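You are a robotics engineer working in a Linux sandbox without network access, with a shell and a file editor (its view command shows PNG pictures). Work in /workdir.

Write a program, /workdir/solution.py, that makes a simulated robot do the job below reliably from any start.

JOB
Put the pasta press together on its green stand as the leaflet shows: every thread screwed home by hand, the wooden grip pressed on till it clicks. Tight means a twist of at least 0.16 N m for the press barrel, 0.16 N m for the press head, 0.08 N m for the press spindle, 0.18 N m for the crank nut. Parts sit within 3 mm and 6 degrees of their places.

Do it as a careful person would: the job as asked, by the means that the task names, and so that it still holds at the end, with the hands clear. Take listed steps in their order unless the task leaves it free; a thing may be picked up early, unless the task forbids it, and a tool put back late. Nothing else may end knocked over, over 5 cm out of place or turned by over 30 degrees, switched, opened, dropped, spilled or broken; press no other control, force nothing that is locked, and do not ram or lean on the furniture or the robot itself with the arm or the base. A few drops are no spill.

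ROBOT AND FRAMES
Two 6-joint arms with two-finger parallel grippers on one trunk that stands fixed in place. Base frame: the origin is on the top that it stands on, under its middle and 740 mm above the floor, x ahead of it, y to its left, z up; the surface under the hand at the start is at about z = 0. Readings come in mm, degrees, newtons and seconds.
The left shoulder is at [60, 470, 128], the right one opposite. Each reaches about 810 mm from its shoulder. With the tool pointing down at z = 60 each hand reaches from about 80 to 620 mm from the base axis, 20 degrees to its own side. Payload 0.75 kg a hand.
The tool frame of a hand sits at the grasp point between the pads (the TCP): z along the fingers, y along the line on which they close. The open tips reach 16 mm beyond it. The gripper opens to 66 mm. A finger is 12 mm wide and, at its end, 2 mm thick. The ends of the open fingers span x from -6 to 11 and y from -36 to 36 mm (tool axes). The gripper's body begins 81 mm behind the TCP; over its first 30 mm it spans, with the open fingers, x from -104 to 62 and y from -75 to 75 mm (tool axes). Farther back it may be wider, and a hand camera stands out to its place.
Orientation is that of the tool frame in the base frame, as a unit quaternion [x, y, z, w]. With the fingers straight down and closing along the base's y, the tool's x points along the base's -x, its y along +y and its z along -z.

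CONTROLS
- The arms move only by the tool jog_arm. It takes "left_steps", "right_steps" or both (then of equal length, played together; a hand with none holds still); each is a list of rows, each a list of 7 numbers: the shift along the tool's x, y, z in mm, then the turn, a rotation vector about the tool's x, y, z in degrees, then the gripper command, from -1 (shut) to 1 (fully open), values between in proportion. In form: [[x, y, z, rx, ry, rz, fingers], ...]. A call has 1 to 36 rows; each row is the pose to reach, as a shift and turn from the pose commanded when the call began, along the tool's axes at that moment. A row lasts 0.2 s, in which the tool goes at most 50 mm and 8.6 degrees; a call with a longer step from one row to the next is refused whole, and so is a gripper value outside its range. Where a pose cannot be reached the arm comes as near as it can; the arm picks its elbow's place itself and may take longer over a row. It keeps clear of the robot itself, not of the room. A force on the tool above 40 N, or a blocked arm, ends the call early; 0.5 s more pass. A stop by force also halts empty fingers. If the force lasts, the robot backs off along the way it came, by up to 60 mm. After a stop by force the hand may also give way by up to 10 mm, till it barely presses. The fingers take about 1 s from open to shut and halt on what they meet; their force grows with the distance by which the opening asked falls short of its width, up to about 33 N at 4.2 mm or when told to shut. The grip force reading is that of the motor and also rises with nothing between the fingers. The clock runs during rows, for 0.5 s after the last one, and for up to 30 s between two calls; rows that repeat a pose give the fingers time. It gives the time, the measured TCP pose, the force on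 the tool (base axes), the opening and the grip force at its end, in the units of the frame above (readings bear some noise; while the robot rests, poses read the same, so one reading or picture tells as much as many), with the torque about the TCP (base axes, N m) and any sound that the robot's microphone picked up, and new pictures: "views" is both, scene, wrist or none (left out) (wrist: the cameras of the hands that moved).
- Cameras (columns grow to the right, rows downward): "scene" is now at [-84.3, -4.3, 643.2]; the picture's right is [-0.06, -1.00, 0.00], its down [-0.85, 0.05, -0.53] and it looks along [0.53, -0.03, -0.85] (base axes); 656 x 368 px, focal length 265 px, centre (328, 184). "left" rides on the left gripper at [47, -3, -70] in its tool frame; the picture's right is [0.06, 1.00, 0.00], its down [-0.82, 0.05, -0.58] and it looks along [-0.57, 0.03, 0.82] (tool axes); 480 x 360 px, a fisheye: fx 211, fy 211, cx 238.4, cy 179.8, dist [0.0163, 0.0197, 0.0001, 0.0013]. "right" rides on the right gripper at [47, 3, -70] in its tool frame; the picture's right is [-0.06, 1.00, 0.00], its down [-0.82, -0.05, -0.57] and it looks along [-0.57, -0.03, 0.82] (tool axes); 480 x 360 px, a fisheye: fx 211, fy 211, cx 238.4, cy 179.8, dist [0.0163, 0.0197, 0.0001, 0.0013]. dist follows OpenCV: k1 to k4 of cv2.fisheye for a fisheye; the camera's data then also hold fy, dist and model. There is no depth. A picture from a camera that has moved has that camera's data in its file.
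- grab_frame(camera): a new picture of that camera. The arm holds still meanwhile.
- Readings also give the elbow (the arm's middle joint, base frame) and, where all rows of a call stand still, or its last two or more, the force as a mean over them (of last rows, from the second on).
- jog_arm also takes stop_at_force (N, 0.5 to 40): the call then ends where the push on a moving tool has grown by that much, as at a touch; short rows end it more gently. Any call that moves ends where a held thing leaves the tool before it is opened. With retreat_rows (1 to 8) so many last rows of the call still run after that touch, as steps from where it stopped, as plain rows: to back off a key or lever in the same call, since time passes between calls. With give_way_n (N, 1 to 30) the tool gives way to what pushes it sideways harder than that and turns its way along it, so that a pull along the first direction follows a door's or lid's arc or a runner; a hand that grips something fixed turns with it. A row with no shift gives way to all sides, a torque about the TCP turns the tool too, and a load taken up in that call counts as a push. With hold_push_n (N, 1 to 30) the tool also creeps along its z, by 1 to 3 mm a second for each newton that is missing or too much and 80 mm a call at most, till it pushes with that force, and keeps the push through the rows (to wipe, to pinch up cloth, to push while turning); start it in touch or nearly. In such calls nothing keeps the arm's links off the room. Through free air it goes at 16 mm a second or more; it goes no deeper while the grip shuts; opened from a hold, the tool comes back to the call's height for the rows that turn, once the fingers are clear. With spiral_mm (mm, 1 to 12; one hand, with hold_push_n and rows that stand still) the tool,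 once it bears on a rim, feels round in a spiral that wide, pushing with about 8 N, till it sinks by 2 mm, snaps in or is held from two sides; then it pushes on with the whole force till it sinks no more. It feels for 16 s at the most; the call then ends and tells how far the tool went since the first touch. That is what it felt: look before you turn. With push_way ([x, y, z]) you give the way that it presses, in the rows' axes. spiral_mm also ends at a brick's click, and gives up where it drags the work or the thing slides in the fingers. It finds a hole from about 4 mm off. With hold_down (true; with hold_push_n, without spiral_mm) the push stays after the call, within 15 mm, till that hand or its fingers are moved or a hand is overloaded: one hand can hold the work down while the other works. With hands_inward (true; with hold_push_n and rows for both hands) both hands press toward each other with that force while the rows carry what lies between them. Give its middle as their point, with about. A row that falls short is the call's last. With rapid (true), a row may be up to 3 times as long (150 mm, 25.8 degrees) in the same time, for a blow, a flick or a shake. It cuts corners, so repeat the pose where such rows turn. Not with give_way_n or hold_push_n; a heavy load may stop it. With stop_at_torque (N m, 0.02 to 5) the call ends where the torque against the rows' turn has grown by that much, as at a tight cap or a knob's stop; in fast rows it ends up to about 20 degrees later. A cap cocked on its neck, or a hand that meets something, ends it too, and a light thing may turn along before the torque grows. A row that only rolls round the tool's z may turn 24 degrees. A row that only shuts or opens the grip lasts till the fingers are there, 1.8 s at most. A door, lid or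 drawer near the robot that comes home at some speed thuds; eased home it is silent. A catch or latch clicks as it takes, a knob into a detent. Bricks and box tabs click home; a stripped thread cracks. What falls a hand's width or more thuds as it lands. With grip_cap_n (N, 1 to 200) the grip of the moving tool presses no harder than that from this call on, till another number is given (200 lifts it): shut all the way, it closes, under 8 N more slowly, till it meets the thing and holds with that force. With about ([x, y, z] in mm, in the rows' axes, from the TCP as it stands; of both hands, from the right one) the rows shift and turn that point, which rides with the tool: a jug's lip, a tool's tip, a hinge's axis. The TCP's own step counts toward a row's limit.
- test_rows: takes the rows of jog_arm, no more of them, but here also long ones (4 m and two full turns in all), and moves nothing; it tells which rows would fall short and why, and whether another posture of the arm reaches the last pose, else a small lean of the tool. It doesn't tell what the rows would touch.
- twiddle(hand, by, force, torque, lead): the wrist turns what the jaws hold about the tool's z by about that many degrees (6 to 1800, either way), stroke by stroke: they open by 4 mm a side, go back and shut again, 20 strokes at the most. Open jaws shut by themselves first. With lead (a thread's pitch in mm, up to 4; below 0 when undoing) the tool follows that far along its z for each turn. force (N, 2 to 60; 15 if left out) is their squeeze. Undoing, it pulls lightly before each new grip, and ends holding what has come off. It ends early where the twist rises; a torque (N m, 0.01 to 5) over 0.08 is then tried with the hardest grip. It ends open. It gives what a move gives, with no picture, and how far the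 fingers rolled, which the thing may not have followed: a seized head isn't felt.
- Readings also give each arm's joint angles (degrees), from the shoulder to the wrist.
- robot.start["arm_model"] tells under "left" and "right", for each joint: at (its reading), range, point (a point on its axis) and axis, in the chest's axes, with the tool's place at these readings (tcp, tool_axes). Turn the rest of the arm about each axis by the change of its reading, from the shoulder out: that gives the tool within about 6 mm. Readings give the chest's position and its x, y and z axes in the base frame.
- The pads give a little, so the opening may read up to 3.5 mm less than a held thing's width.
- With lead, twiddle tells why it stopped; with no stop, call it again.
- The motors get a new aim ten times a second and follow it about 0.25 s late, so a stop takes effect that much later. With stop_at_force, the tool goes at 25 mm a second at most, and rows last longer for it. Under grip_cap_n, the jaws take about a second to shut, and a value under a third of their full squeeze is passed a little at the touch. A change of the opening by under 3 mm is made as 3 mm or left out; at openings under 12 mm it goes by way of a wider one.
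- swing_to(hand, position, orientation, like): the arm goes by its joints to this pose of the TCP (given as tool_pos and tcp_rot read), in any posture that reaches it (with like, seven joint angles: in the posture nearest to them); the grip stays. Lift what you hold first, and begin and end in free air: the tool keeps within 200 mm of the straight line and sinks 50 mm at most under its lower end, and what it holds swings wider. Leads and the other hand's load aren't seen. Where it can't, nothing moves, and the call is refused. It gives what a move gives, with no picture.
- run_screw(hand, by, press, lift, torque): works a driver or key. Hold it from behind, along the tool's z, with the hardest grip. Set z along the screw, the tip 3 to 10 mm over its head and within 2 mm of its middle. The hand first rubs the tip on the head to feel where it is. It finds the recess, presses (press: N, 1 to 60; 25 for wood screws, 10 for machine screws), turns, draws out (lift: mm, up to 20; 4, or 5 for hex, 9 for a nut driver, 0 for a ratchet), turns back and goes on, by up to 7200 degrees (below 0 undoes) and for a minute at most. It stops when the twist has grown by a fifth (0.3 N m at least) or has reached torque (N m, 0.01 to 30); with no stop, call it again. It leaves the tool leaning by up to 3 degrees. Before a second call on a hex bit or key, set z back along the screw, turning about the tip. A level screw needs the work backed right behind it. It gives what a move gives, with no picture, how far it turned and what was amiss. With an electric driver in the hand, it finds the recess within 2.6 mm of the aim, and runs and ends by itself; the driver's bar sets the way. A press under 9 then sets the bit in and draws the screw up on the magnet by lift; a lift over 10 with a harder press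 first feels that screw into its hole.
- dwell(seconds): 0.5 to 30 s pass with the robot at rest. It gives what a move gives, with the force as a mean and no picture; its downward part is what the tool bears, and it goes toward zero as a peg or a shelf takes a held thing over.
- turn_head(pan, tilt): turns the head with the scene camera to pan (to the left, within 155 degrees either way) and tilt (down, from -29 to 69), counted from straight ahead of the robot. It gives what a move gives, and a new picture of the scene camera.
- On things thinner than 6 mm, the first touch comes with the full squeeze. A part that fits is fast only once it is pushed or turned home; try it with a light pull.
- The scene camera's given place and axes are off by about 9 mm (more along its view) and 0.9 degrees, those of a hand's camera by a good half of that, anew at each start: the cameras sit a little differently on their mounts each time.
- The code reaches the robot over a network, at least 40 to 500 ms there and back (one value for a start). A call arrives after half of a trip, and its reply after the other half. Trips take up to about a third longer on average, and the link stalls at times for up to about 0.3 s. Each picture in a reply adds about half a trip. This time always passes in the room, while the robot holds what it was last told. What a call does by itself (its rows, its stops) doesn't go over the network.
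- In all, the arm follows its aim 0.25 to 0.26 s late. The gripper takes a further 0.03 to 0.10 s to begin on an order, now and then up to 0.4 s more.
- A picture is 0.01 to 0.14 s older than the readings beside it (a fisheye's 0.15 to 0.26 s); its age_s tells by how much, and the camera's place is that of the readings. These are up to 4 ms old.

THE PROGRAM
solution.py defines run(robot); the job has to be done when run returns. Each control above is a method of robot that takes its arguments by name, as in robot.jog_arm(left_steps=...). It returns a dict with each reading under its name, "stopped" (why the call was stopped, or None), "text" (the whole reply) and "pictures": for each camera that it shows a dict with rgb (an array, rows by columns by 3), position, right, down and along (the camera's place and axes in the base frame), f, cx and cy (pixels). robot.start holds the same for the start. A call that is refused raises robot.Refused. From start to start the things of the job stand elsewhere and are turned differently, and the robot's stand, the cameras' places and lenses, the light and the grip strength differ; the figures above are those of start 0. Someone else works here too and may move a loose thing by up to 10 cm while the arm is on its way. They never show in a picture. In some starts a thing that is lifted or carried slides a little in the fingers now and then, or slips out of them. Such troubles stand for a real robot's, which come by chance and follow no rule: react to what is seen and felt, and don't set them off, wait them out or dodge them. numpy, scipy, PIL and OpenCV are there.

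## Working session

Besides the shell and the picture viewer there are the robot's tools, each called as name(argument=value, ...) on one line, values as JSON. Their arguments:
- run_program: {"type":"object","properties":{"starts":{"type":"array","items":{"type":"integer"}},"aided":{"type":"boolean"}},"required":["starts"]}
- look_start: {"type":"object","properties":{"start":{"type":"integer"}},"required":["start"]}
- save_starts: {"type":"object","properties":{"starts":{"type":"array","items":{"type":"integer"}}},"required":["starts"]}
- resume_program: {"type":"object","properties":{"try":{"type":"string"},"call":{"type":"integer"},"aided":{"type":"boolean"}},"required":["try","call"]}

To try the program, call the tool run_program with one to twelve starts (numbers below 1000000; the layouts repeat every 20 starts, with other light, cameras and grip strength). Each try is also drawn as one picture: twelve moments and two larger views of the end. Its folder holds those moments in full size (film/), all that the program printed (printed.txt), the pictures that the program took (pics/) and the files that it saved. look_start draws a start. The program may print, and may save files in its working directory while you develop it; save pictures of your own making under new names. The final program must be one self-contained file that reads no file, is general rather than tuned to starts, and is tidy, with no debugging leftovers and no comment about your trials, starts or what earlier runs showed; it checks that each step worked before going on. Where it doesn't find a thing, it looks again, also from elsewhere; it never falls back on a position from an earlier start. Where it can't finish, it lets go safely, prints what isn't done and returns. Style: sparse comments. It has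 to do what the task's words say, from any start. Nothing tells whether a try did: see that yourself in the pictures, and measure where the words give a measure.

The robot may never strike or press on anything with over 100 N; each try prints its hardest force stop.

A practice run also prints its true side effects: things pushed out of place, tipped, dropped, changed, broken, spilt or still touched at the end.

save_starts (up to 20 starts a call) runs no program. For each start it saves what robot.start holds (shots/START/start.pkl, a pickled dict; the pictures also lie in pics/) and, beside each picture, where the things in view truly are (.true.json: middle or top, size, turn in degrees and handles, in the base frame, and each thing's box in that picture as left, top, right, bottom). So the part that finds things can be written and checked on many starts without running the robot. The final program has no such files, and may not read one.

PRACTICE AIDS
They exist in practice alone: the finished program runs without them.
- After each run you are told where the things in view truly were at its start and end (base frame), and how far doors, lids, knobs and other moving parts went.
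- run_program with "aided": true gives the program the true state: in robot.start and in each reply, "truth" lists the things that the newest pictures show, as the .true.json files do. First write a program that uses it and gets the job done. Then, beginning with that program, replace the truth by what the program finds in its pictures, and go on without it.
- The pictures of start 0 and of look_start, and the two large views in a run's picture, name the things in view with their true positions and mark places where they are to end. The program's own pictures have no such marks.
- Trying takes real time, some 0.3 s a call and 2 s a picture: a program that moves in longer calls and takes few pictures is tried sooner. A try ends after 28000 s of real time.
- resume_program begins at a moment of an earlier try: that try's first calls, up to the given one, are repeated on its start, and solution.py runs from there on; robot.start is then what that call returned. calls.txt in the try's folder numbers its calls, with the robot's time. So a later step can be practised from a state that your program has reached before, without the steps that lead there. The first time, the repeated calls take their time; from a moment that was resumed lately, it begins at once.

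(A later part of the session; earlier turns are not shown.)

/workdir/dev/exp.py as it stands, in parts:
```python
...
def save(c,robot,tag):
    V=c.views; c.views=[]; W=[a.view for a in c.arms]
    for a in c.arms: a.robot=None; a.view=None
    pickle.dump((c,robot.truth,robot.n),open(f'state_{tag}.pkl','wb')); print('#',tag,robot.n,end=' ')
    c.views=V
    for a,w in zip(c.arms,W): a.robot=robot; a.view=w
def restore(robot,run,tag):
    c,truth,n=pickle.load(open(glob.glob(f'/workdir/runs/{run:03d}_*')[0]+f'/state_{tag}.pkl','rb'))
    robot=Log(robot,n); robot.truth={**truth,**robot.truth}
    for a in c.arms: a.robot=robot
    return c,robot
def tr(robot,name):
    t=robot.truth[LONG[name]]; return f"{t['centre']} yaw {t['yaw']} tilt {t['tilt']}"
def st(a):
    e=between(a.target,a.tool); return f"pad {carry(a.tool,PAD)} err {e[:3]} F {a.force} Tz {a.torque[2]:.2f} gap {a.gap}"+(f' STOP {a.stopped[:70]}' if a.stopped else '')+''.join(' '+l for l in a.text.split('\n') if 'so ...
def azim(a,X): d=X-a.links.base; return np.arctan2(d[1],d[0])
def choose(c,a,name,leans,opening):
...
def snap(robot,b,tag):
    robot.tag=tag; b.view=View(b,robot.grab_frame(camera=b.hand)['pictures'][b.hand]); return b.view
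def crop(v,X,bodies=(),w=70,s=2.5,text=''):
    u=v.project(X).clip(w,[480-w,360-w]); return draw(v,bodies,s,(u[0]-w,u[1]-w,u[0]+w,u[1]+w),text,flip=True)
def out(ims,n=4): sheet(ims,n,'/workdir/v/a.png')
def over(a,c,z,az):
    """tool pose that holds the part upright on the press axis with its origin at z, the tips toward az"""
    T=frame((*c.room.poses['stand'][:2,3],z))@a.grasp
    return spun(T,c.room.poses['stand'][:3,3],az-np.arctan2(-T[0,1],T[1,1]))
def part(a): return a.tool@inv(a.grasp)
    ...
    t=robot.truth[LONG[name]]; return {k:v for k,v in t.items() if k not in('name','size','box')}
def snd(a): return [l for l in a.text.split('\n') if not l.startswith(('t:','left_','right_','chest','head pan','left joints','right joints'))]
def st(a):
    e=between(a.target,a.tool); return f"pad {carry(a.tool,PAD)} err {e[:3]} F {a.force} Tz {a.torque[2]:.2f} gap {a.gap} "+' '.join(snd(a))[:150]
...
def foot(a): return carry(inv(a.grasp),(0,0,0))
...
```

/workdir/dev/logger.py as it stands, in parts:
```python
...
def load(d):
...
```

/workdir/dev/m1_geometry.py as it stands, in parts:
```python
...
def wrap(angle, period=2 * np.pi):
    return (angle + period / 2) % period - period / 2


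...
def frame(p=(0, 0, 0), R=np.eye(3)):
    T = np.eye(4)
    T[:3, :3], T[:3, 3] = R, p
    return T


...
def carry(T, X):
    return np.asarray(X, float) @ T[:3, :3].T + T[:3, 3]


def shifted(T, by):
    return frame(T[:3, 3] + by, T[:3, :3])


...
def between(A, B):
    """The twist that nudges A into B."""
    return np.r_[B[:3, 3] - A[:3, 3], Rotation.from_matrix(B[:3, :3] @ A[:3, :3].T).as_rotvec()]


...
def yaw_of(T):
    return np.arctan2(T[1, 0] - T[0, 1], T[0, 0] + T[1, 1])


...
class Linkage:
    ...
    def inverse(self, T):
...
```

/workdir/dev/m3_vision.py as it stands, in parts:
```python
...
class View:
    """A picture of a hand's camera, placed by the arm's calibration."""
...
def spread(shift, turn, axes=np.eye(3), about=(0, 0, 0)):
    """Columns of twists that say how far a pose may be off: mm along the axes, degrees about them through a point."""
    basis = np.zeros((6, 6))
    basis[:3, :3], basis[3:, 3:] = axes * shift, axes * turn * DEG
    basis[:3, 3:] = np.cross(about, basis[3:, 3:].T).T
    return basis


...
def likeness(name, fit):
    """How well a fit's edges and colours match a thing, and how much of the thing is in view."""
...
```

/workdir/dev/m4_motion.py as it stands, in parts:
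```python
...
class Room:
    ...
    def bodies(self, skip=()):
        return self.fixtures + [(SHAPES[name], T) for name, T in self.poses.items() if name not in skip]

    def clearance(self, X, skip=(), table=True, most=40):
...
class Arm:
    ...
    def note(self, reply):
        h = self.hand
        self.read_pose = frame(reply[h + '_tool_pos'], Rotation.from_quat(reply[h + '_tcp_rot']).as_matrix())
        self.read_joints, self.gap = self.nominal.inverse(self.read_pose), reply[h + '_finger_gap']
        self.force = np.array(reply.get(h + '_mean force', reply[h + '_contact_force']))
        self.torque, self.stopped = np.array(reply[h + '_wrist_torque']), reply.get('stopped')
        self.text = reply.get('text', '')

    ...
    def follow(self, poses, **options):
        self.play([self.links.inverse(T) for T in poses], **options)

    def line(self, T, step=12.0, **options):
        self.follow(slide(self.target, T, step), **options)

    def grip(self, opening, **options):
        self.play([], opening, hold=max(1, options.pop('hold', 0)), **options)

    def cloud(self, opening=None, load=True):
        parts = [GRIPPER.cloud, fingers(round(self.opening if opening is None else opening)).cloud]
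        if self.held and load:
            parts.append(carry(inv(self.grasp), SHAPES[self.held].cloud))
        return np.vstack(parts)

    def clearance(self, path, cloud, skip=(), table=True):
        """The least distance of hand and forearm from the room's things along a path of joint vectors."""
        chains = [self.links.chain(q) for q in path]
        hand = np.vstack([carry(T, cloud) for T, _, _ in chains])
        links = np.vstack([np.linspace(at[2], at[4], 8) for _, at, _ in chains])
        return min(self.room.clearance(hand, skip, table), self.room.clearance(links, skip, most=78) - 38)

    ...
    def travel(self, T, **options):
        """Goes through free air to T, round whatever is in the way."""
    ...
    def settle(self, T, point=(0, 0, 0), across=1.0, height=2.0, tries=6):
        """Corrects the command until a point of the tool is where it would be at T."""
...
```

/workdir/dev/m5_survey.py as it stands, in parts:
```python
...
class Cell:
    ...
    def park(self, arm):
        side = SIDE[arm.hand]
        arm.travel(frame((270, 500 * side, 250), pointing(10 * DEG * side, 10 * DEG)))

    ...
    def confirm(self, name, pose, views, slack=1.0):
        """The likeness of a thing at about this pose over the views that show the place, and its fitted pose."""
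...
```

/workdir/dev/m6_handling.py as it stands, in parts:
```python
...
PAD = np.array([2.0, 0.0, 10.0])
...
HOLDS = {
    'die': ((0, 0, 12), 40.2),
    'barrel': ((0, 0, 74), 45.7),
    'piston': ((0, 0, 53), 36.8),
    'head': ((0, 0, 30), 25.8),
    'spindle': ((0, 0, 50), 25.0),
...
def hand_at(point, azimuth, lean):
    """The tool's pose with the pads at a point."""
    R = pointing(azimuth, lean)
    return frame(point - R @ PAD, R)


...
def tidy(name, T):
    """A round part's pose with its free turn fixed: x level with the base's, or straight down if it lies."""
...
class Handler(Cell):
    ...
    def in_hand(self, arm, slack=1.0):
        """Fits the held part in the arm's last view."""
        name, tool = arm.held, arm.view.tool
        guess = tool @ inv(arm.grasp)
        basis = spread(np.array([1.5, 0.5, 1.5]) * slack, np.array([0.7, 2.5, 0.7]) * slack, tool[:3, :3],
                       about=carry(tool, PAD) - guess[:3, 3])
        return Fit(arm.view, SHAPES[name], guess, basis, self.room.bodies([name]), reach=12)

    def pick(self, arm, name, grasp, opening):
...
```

```bash
cd /workdir
cat > solution.py <<'EOF'
import sys; sys.path.insert(0, '/workdir/dev')
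from exp import *

def run(robot):
    if robot.start['left_finger_gap'] < 20: return print('lost')
    c, robot = restore(robot, 24, 'sp_done')
    a, b = c.arms; S = c.room.poses['stand']; X = S[:3, 3]; ims = []; P = c.room.poses
    a.grip(45); a.held = None; P['spindle'] = frame(X + 170 * UP); a.line(a.target @ frame((0, 0, -45)))
    robot.tag = 'square'
    for sw, lean, h in ((50, 20, 268), (0, 10, 268), (-50, 20, 268), (0, 40, 262)):
        T = hand_at(X + h * UP, azim(a, X) + sw * DEG, lean * DEG); a.travel(T, look=True, opening=60)
        ims.append(crop(a.view, X + 235 * UP, w=35, s=4.5))
    print(tr(robot, 'spindle')); yaw = robot.truth['press spindle']['yaw'] * DEG
    HOLDS['crank'] = ((0, 0, 9.5), 30); robot.tag = 'crank'
    f = c.pick(a, 'crank', choose(c, a, 'crank', (20,), 55), 55); print('in hand', f.score, f.count, carry(a.grasp, PAD), st(a))
    ims.append(crop(a.view, carry(f.pose, (10, 0, 5)), [f], w=110, s=1.43))
    cur = yaw_of(over(a, c, 260, azim(a, X)) @ inv(a.grasp)); yaw = cur + wrap(yaw - cur, np.pi / 2); print('yaw', np.degrees(yaw))
    G = lambda z: frame(X + z * UP, rz(yaw)) @ a.grasp
    a.travel(G(264), look=True); f = c.in_hand(a); print('in hand', f.score, between(part(a), f.pose) * [1, 1, 1, 57, 57, 57]); a.grasp = inv(f.pose) @ a.view.tool
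    P0 = P['head']; g = Fit(a.view, SHAPES['head'], P0, spread(1.5, .1), [(SHAPES['crank'], f.pose)] + c.room.bodies(['head'])); print('head', g.score, g.count, between(P0, g.pose)[:3])
    ims.append(crop(a.view, X + 240 * UP, [f, g], w=110, s=1.43))
    a.line(G(258)); a.settle(G(258), foot(a), .6); save(c, robot, 'crank')
    for z in (258, 245, 241, 237, 233, 226):
        a.line(G(z), 2, hold=2); v = snap(robot, b, f'crank {z}'); print(z, part(a)[:3, 3] - X, np.degrees(yaw_of(part(a))).round(1), st(a), tr(robot, 'crank'))
        if z in (245, 226): ims.append(crop(v, X + 240 * UP, w=45, s=3.5, text=z))
    save(c, robot, 'crank_on'); out(ims, 4)
EOF
```

```text
(no output)
```

resume_program(try="024_start9", call=399, aided=true)

```text
start 9: the program crashed; ended at 697 s after 7 calls; force stops 0; side effects: none; picture: runs/025_start9/film.png
truly, at the start (base frame, mm): spaghetti die middle [413.0, 121.0, 8.0], turned -66.0 degrees; blue piston middle [327.0, 252.0, 31.0], turned 19.0 degrees; press crank middle [224.0, -106.0, 17.0], turned -31.0 degrees; press barrel middle [398.0, 354.0, 27.0], turned -122.0 degrees; press head middle [180.0, 298.0, 17.0], turned -81.0 degrees; press spindle middle [146.0, 122.0, 13.0], turned -136.0 degrees; crank nut middle [288.0, -214.0, 7.0], turned 107.0 degrees; wooden crank grip middle [185.0, 32.0, 12.0], turned 124.0 degrees; spindle holder middle [370.0, -70.0, 16.0], turned -90.0 degrees; pasta press leaflet middle [582.0, 53.0, 133.0], turned -87.0 degrees
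truly, at the end (base frame, mm): press crank middle [224.0, -106.0, 17.0], turned -31.0 degrees; press barrel middle [300.0, 80.0, 136.0], turned -28.0 degrees; press head middle [300.0, 80.0, 194.0], turned -23.0 degrees; press spindle middle [300.0, 80.0, 212.0], turned -69.0 degrees; crank nut middle [288.0, -214.0, 7.0], turned 107.0 degrees; wooden crank grip middle [185.0, 32.0, 12.0], turned 124.0 degrees; spindle holder middle [370.0, -70.0, 16.0], turned -90.0 degrees; pasta press leaflet middle [582.0, 53.0, 133.0], turned -87.0 degrees
[300.0, 80.0, 212.0] yaw -69.0 tilt 0
crank left lean 20 az 0
Traceback (most recent call last):
  File "solution.py", line 15, in run
    f = c.pick(a, 'crank', choose(c, a, 'crank', (20,), 55), 55); print('in hand', f.score, f.count, carry(a.grasp, PAD), st(a))
  File "/workdir/dev/m6_handling.py", line 63, in pick
    raise Trouble(f'the {name} is not where it was')
m4_motion.Trouble: the crank is not where it was
```

```bash
cd /workdir/dev && cat > t4.py <<'EOF'
from exp import *
from logger import load
c,truth,n=pickle.load(open('/workdir/runs/024_start9/state_sp_done.pkl','rb')); a=c.arms[0]; V=[]; X=c.room.poses['stand'][:3,3]
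for n,kw,r,t in load(25)[1:]:
    if 'left_tool_pos' in r: a.note(r)
    if 'left' in (r.get('pictures') or {}): V.append(View(a,r['pictures']['left']))
ims=[crop(v,X+237*UP,w=35,s=4.8) for v in V[:4]]
v=V[4]; P=c.room.poses['crank']; print(c.confirm('crank',P,[v],2)[0],P[:3,3],np.degrees(yaw_of(P)))
f=Fit(v,SHAPES['crank'],P,spread((4,4,.8),(.3,.3,6)),c.room.bodies(['crank']),reach=12); print(f.score,f.count,likeness('crank',f))
ims.append(crop(v,P[:3,3],[f],w=120,s=1.4)); ims.append(crop(v,carry(P,(40,0,10)),[f],w=56,s=3))
out(ims,4)
EOF
python3 t4.py
```

```text
None [192.5 -89.4   0.3] -31.594548281456596
0.9891702050852089 28 (np.float64(0.9891702050852089), 0.4)
```

View /workdir/v/a.png

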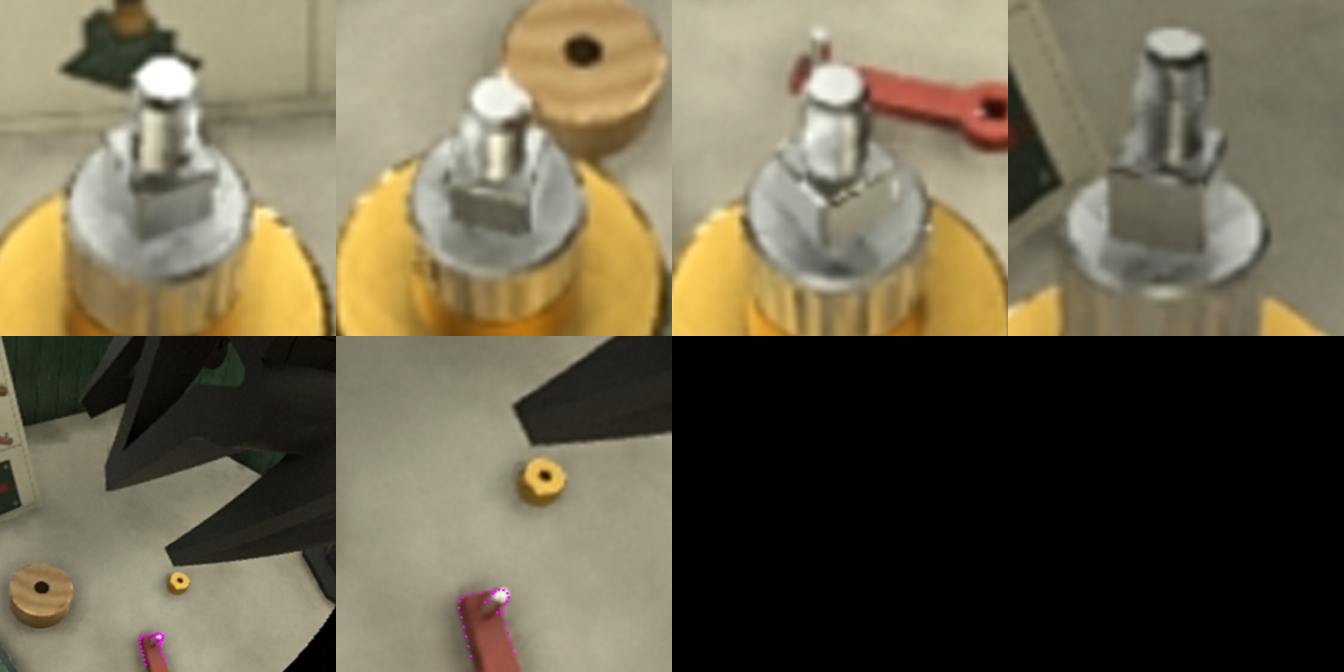

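```bash
cd /workdir && python3 - <<'EOF'
import sys; sys.path.insert(0,'dev')
from logger import load
print([l for l in load(25)[-1][2]['text'].split('\n') if not l.startswith(('t:','left_','right_','chest','head pan','left joints'))])
s=open('solution.py').read()
s=s.replace("    robot.tag = 'square'\n","    robot.tag = 'square'; c.park(b)\n")
s=s.replace("(50, 20, 268), (0, 10, 268), (-50, 20, 268), (0, 40, 262)","(25, 35, 255), (-25, 35, 255)")
s=s.replace("hold=2); v = snap(robot, b, f'crank {z}')","hold=2, look=True); v = a.view")
s=s.replace("w=45, s=3.5","w=70, s=2.25")
open('solution.py','w').write(s)
EOF
```

```text
['left hand out of reach, approached as far as the arm can: row 12 (row 12: the arm would meet the other arm; short by 23.0 mm and 3.0 degrees)']
```

resume_program(try="024_start9", call=399, aided=true)

```text
start 9: the program ran to its end; ended at 728 s after 27 calls; force stops 0; side effects: press crank is still touched; picture: runs/026_start9/film.png
truly, at the start (base frame, mm): spaghetti die middle [413.0, 121.0, 8.0], turned -66.0 degrees; blue piston middle [327.0, 252.0, 31.0], turned 19.0 degrees; press crank middle [224.0, -106.0, 17.0], turned -31.0 degrees; press barrel middle [398.0, 354.0, 27.0], turned -122.0 degrees; press head middle [180.0, 298.0, 17.0], turned -81.0 degrees; press spindle middle [146.0, 122.0, 13.0], turned -136.0 degrees; crank nut middle [288.0, -214.0, 7.0], turned 107.0 degrees; wooden crank grip middle [185.0, 32.0, 12.0], turned 124.0 degrees; spindle holder middle [370.0, -70.0, 16.0], turned -90.0 degrees; pasta press leaflet middle [582.0, 53.0, 133.0], turned -87.0 degrees
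truly, at the end (base frame, mm): press crank middle [317.0, 45.0, 243.0], turned -60.0 degrees; press barrel middle [300.0, 80.0, 136.0], turned -28.0 degrees; press head middle [300.0, 80.0, 193.0], turned -23.0 degrees; press spindle middle [300.0, 80.0, 212.0], turned -69.0 degrees; crank nut middle [288.0, -214.0, 7.0], turned 107.0 degrees; wooden crank grip middle [185.0, 32.0, 12.0], turned 124.0 degrees; spindle holder middle [370.0, -70.0, 16.0], turned -90.0 degrees; pasta press leaflet middle [582.0, 53.0, 133.0], turned -87.0 degrees
[300.0, 80.0, 212.0] yaw -69.0 tilt 0
crank left lean 20 az 0
in hand 0.274626487160422 149 [ 0.1 -0.1 10.1] pad [190.3 -86.8  48.8] err [-0.2  1.  -8.5] F [-0.1 -1.5 -4.2] Tz -0.06 gap 29.0 
yaw -69.0
in hand 0.32778205623292006 [ 0.8 -1.4  1.5  4.7  1.8  0.5]
head 0.8289773155195184 132 [ 0.4  0.5 -1.1]
# crank 420 258 [ -0.4  -0.7 259.3] -68.8 pad [299.   79.9 267.7] err [-0.4 -0.8  1.3] F [-0.7 -0.5 -2.3] Tz 0.02 gap 29.0  [317.0, 47.0, 255.0] yaw -60.0 tilt 28
245 [  0.3  -1.5 245.6] -69.2 pad [299.7  79.1 254. ] err [ 0.2 -1.5  0.6] F [ 3.7 -6.4  3.4] Tz 0.01 gap 29.0  [317.0, 46.0, 242.0] yaw -61.0 tilt 28
241 [  0.1  -1.5 245.6] -69.3 pad [299.6  79.2 254. ] err [ 0.1 -1.4  4.5] F [ 3.2 -6.   5.8] Tz -0.04 gap 29.0  [317.0, 46.0, 242.0] yaw -61.0 tilt 27
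237 [  0.2  -1.6 245.5] -69.3 pad [299.6  79.2 253.9] err [-0.  -1.3  8.4] F [ 3.2 -5.   7.8] Tz -0.02 gap 29.0  [317.0, 46.0, 243.0] yaw -61.0 tilt 27
233 [  0.1  -1.6 245.3] -69.2 pad [299.4  79.2 253.7] err [-0.2 -1.2 12.2] F [ 2.7 -4.8  9.9] Tz 0.00 gap 29.0  [317.0, 46.0, 243.0] yaw -61.0 tilt 26
226 [  0.6  -2.6 245. ] -69.1 pad [299.9  78.3 253.3] err [ 0.2 -2.  18.8] F [ 1.3 -2.5 13.3] Tz -0.04 gap 29.0  [317.0, 45.0, 243.0] yaw -60.0 tilt 25
# crank_on 426
```

View /workdir/v/a.png

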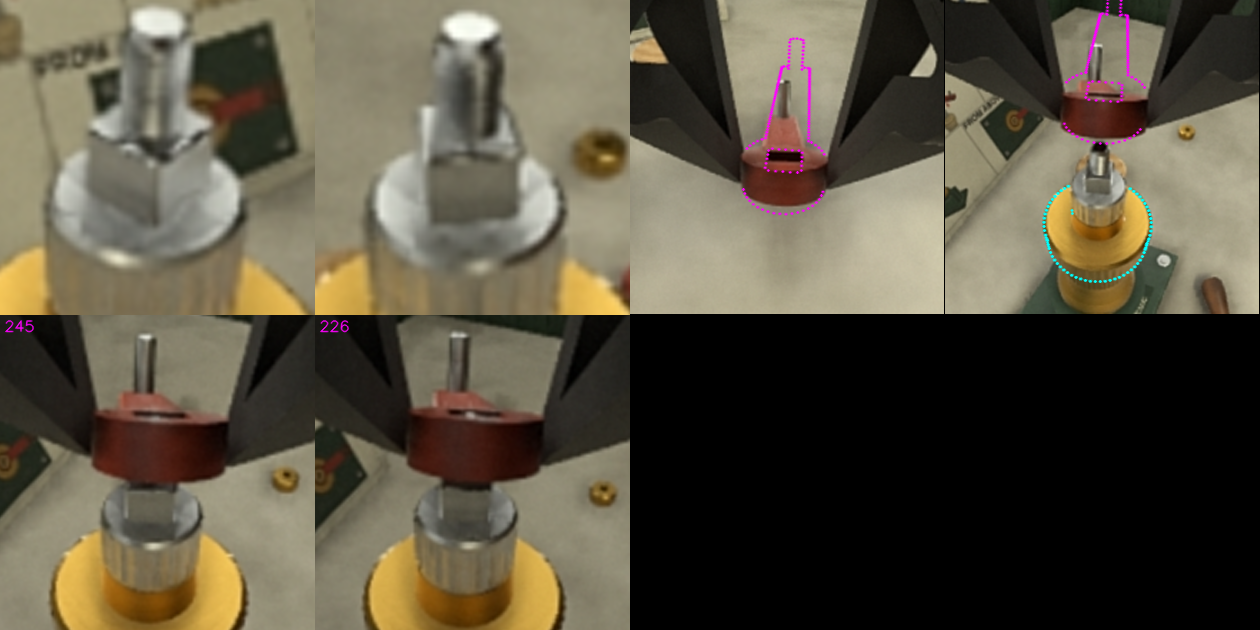

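```bash
cd /workdir && python3 - <<'EOF'
s=open('solution.py').read()
s=s.replace("((0, 0, 9.5), 30)","((30, 0, 9), 16.2)").replace("(20,), 55), 55)","(20,), 40), 40)")
s=s.replace("(25, 35, 255), (-25, 35, 255)","(45, 35, 255),")
open('solution.py','w').write(s)
EOF
```

```text
(no output)
```

resume_program(try="024_start9", call=399, aided=true)

```text
start 9: the program crashed; ended at 692 s after 4 calls; force stops 0; side effects: none; picture: runs/027_start9/film.png
truly, at the start (base frame, mm): spaghetti die middle [413.0, 121.0, 8.0], turned -66.0 degrees; blue piston middle [327.0, 252.0, 31.0], turned 19.0 degrees; press crank middle [224.0, -106.0, 17.0], turned -31.0 degrees; press barrel middle [398.0, 354.0, 27.0], turned -122.0 degrees; press head middle [180.0, 298.0, 17.0], turned -81.0 degrees; press spindle middle [146.0, 122.0, 13.0], turned -136.0 degrees; crank nut middle [288.0, -214.0, 7.0], turned 107.0 degrees; wooden crank grip middle [185.0, 32.0, 12.0], turned 124.0 degrees; spindle holder middle [370.0, -70.0, 16.0], turned -90.0 degrees; pasta press leaflet middle [582.0, 53.0, 133.0], turned -87.0 degrees
truly, at the end (base frame, mm): press crank middle [224.0, -106.0, 17.0], turned -31.0 degrees; press barrel middle [300.0, 80.0, 136.0], turned -28.0 degrees; press head middle [300.0, 80.0, 194.0], turned -23.0 degrees; press spindle middle [300.0, 80.0, 212.0], turned -69.0 degrees; crank nut middle [288.0, -214.0, 7.0], turned 107.0 degrees; wooden crank grip middle [185.0, 32.0, 12.0], turned 124.0 degrees; spindle holder middle [370.0, -70.0, 16.0], turned -90.0 degrees; pasta press leaflet middle [582.0, 53.0, 133.0], turned -87.0 degrees
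[300.0, 80.0, 212.0] yaw -69.0 tilt 0
Traceback (most recent call last):
  File "solution.py", line 15, in run
    f = c.pick(a, 'crank', choose(c, a, 'crank', (20,), 40), 40); print('in hand', f.score, f.count, carry(a.grasp, PAD), st(a))
  File "/workdir/dev/m6_handling.py", line 61, in pick
    arm.travel(shifted(tidy(name, poses[name]) @ grasp, 60 * UP), opening=opening, look=True)
                       ~~~~~~~~~~~~~~~~~~~~~~~~^~~~~~~
ValueError: matmul: Input operand 1 does not have enough dimensions (has 0, gufunc core with signature (n?,k),(k,m?)->(n?,m?) requires 1)
```

View /workdir/v/a.png

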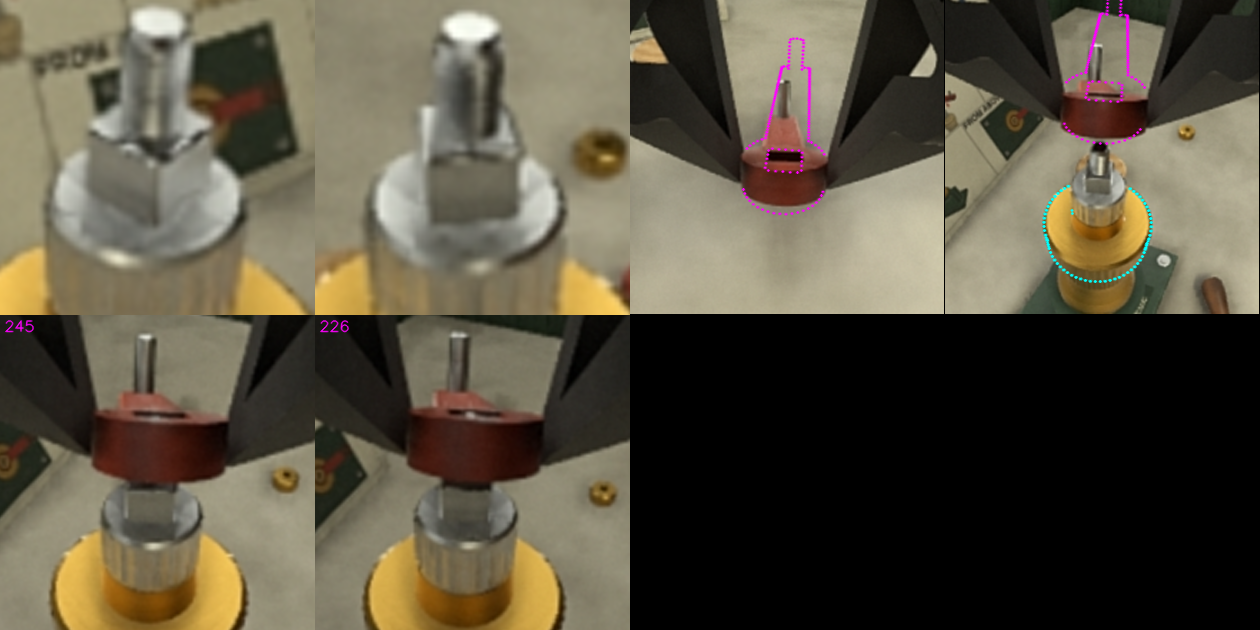

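```bash
cd /workdir && python3 - <<'EOF'
s=open('solution.py').read()
s=s.replace("((30, 0, 9), 16.2)","((28, 0, 9.3), 16.2)").replace("(20,), 40), 40)","(25, 30, 35), 40), 40)")
open('solution.py','w').write(s)
import sys; sys.path.insert(0,'dev')
from exp import *
c,truth,n=pickle.load(open('/workdir/runs/024_start9/state_sp_done.pkl','rb')); a=c.arms[0]; a.held=None
HOLDS['crank']=((28,0,9.3),16.2); print(choose(c,a,'crank',(25,30,35),40) is None)
EOF
```

```text
True
```

```bash
cd /workdir && python3 - <<'EOF'
import sys; sys.path.insert(0,'dev')
from exp import *
c,truth,n=pickle.load(open('/workdir/runs/024_start9/state_sp_done.pkl','rb')); c.arms[0].held=None
for a in c.arms:
  for lean in (20,30):
    for az in (0,180):
        T=tidy('crank',c.room.poses['crank'])@hand_at((28,0,9.3),az*DEG,lean*DEG); Q=[a.links.inverse(shifted(T,h*UP)) for h in (0,60)]
        print(a.hand,lean,az,np.degrees(Q[0]),round(np.degrees(min(map(leeway,Q)))),a.clearance(Q,a.cloud(40),['crank'],False).round(1),carry(T,a.cloud(40))[:,2].min().round(1))
EOF
```

```text
left 20 0 [ 80.   46.4  59.8 -17.   61.2  55. ] 19 39.7 1.2
left 20 180 [  70.7   71.7   11.3   13.5  112.2 -137.4] -17 21.7 1.2
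left 30 0 [ 82.7  42.9  69.6 -29.8  51.6  66.7] 22 37.7 0.5
left 30 180 [  69.    73.3   11.3   20.2  118.5 -136.6] -17 8.7 0.5
right 20 0 [ 76.2  22.6 102.7 -21.5  62.7 119.1] 42 39.7 1.2Traceback (most recent call last):
  File "<stdin>", line 8, in <module>
AttributeError: 'int' object has no attribute 'round'
```

```bash
cd /workdir && sed -i 's/(25, 30, 35), 40), 40)/(20,), 40), 40)/' solution.py
```

```text
(no output)
```

resume_program(try="024_start9", call=399, aided=true)

```text
start 9: the program ran to its end; ended at 727 s after 26 calls; force stops 0; side effects: press crank is still touched; picture: runs/028_start9/film.png
truly, at the start (base frame, mm): spaghetti die middle [413.0, 121.0, 8.0], turned -66.0 degrees; blue piston middle [327.0, 252.0, 31.0], turned 19.0 degrees; press crank middle [224.0, -106.0, 17.0], turned -31.0 degrees; press barrel middle [398.0, 354.0, 27.0], turned -122.0 degrees; press head middle [180.0, 298.0, 17.0], turned -81.0 degrees; press spindle middle [146.0, 122.0, 13.0], turned -136.0 degrees; crank nut middle [288.0, -214.0, 7.0], turned 107.0 degrees; wooden crank grip middle [185.0, 32.0, 12.0], turned 124.0 degrees; spindle holder middle [370.0, -70.0, 16.0], turned -90.0 degrees; pasta press leaflet middle [582.0, 53.0, 133.0], turned -87.0 degrees
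truly, at the end (base frame, mm): press crank middle [314.0, 44.0, 244.0], turned -69.0 degrees; press barrel middle [300.0, 80.0, 136.0], turned -28.0 degrees; press head middle [300.0, 80.0, 194.0], turned -23.0 degrees; press spindle middle [300.0, 80.0, 212.0], turned -69.0 degrees; crank nut middle [288.0, -214.0, 7.0], turned 107.0 degrees; wooden crank grip middle [185.0, 32.0, 12.0], turned 124.0 degrees; spindle holder middle [370.0, -70.0, 16.0], turned -90.0 degrees; pasta press leaflet middle [582.0, 53.0, 133.0], turned -87.0 degrees
[300.0, 80.0, 212.0] yaw -69.0 tilt 0
crank left lean 20 az 0
in hand 0.9258934554476473 209 [27.7  0.1  8.9] pad [ 214.6 -101.    49.3] err [ 0.1  1.4 -8.2] F [ 0.6 -2.  -4.5] Tz 0.00 gap 17.5 
yaw -69.0
in hand 0.9259438456670936 [-0.   0.1 -0.   0.4  0.2  0.2]
head 0.8347625676622019 112 [ 1.2 -0.2 -3.6]
# crank 419 258 [  0.4   0.1 258.2] -69.4 pad [310.7  52.6 267.3] err [0.3 0.  0.2] F [-2.7  4.  -4.6] Tz 0.02 gap 17.5  [313.0, 44.0, 273.0] yaw -69.0 tilt 1
245 [  1.   -0.2 243.9] -69.1 pad [311.4  52.4 252.9] err [ 1.  -0.2 -1.2] F [ 2.5 -3.6  1.8] Tz 0.02 gap 17.5  [314.0, 44.0, 259.0] yaw -69.0 tilt 0
241 [  1.2  -0.1 242.4] -68.9 pad [311.6  52.6 251.7] err [1.1 0.1 1.6] F [ 2.1 -3.5  4.1] Tz 0.04 gap 17.5  [314.0, 44.0, 258.0] yaw -69.0 tilt 1
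237 [  1.1  -0.  240.9] -69.0 pad [311.5  52.7 250.3] err [1.  0.2 4.2] F [ 2.3 -3.4  5.1] Tz -0.01 gap 17.5  [315.0, 44.0, 256.0] yaw -69.0 tilt 1
233 [  1.1   0.1 237.8] -69.0 pad [311.6  52.9 247.4] err [1.  0.4 5.2] F [ 1.6 -3.3  5.7] Tz 0.00 gap 17.5  [315.0, 43.0, 252.0] yaw -69.0 tilt 5
226 [  0.4   1.1 231.3] -68.9 pad [310.9  53.8 240.7] err [0.3 1.3 5.6] F [ 0.5 -0.1  3.3] Tz 0.05 gap 17.5  [314.0, 44.0, 244.0] yaw -69.0 tilt 12
# crank_on 425
```

View /workdir/v/a.png

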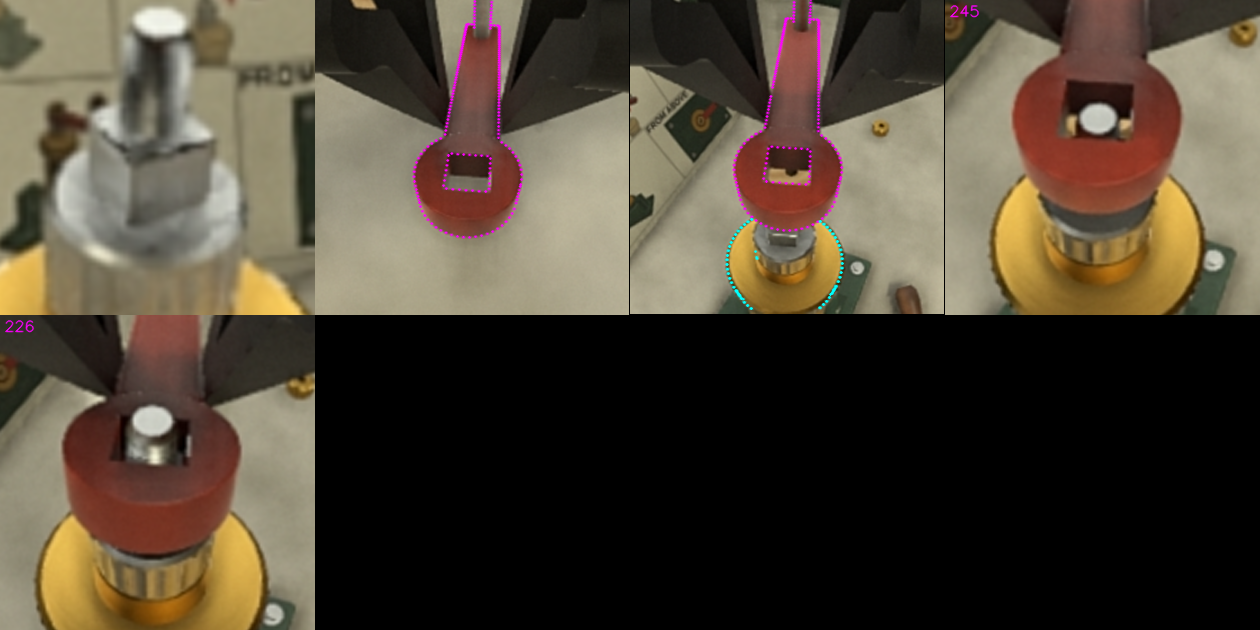

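```bash
cd /workdir
cat > solution.py <<'EOF'
import sys; sys.path.insert(0, '/workdir/dev')
from exp import *

def run(robot):
    if robot.start['left_finger_gap'] < 10: return print('lost')
    c, robot = restore(robot, 28, 'crank')
    a, b = c.arms; S = c.room.poses['stand']; X = S[:3, 3]; ims = []; P = c.room.poses
    yaw = -69 * DEG
    G = lambda z, u=0, v=0, w=0: frame(X + z * UP + rz(yaw) @ [u, v, 0], rz(yaw + w * DEG)) @ a.grasp
    rep = lambda t: print(t, rz(-yaw) @ (part(a)[:3, 3] - X), np.degrees(yaw_of(part(a)) - yaw).round(1), 'F', rz(-yaw) @ a.force, tr(robot, 'crank'), snd(a))
    a.line(G(244), 2, hold=1); rep('above')
    a.line(G(238.5), 1.5, look=True); rep('touch'); ims.append(crop(a.view, X + 245 * UP, w=50, s=3.2))
    for k in range(12):
        t = (np.arange(4) + 1 + 4 * k) / 16 * 2 * np.pi
        a.follow([G(238.5, -2 * np.sin(s), 0.7 * np.sin(2.5 * s)) for s in t], look=k % 4 == 3); rep(k)
        if part(a)[2, 3] < 239.5: break
    a.line(G(226), 2, look=True); rep('down'); ims.append(crop(a.view, X + 245 * UP, w=50, s=3.2))
    save(c, robot, 'crank_on'); out(ims, 4)
EOF
```

```text
(no output)
```

resume_program(try="028_start9", call=419, aided=true)

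```text
start 9: the program ran to its end; ended at 730 s after 8 calls; force stops 0; side effects: press crank is still touched; picture: runs/029_start9/film.png
truly, at the start (base frame, mm): spaghetti die middle [413.0, 121.0, 8.0], turned -66.0 degrees; blue piston middle [327.0, 252.0, 31.0], turned 19.0 degrees; press crank middle [224.0, -106.0, 17.0], turned -31.0 degrees; press barrel middle [398.0, 354.0, 27.0], turned -122.0 degrees; press head middle [180.0, 298.0, 17.0], turned -81.0 degrees; press spindle middle [146.0, 122.0, 13.0], turned -136.0 degrees; crank nut middle [288.0, -214.0, 7.0], turned 107.0 degrees; wooden crank grip middle [185.0, 32.0, 12.0], turned 124.0 degrees; spindle holder middle [370.0, -70.0, 16.0], turned -90.0 degrees; pasta press leaflet middle [582.0, 53.0, 133.0], turned -87.0 degrees
truly, at the end (base frame, mm): press crank middle [314.0, 44.0, 244.0], turned -69.0 degrees; press barrel middle [300.0, 80.0, 136.0], turned -28.0 degrees; press head middle [300.0, 80.0, 193.0], turned -23.0 degrees; press spindle middle [300.0, 80.0, 212.0], turned -69.0 degrees; crank nut middle [288.0, -214.0, 7.0], turned 107.0 degrees; wooden crank grip middle [185.0, 32.0, 12.0], turned 124.0 degrees; spindle holder middle [370.0, -70.0, 16.0], turned -90.0 degrees; pasta press leaflet middle [582.0, 53.0, 133.0], turned -87.0 degrees
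above [  0.6   0.4 242.8] -0.2 F [3.2 0.7 1.8] [314.0, 43.0, 257.0] yaw -69.0 tilt 0 []
touch [  0.4   0.5 241.1] -0.0 F [4.  0.8 4.7] [314.0, 44.0, 256.0] yaw -69.0 tilt 1 []
0 [ -0.7   0.4 240. ] -0.2 F [4.3 1.2 3.7] [313.0, 45.0, 255.0] yaw -69.0 tilt 2 []
1 [ -0.6   0.4 240. ] -0.1 F [-8.  -0.9 -2.2] [314.0, 44.0, 254.0] yaw -69.0 tilt 2 []
2 [ -0.1   0.7 240.1] 0.0 F [-12.   -2.2  -0.9] [314.0, 44.0, 254.0] yaw -69.0 tilt 2 []
3 [ -0.1   0.8 240. ] 0.1 F [4.  0.7 3.7] [314.0, 44.0, 255.0] yaw -69.0 tilt 2 []
4 [ -0.8   0.5 239.1] 0.1 F [3.9 1.1 3. ] [314.0, 45.0, 254.0] yaw -69.0 tilt 2 []
down [ -0.7   0.7 230.7] 0.1 F [-3.1 -0.7  9.5] [314.0, 44.0, 244.0] yaw -69.0 tilt 13 []
# crank_on 427
```

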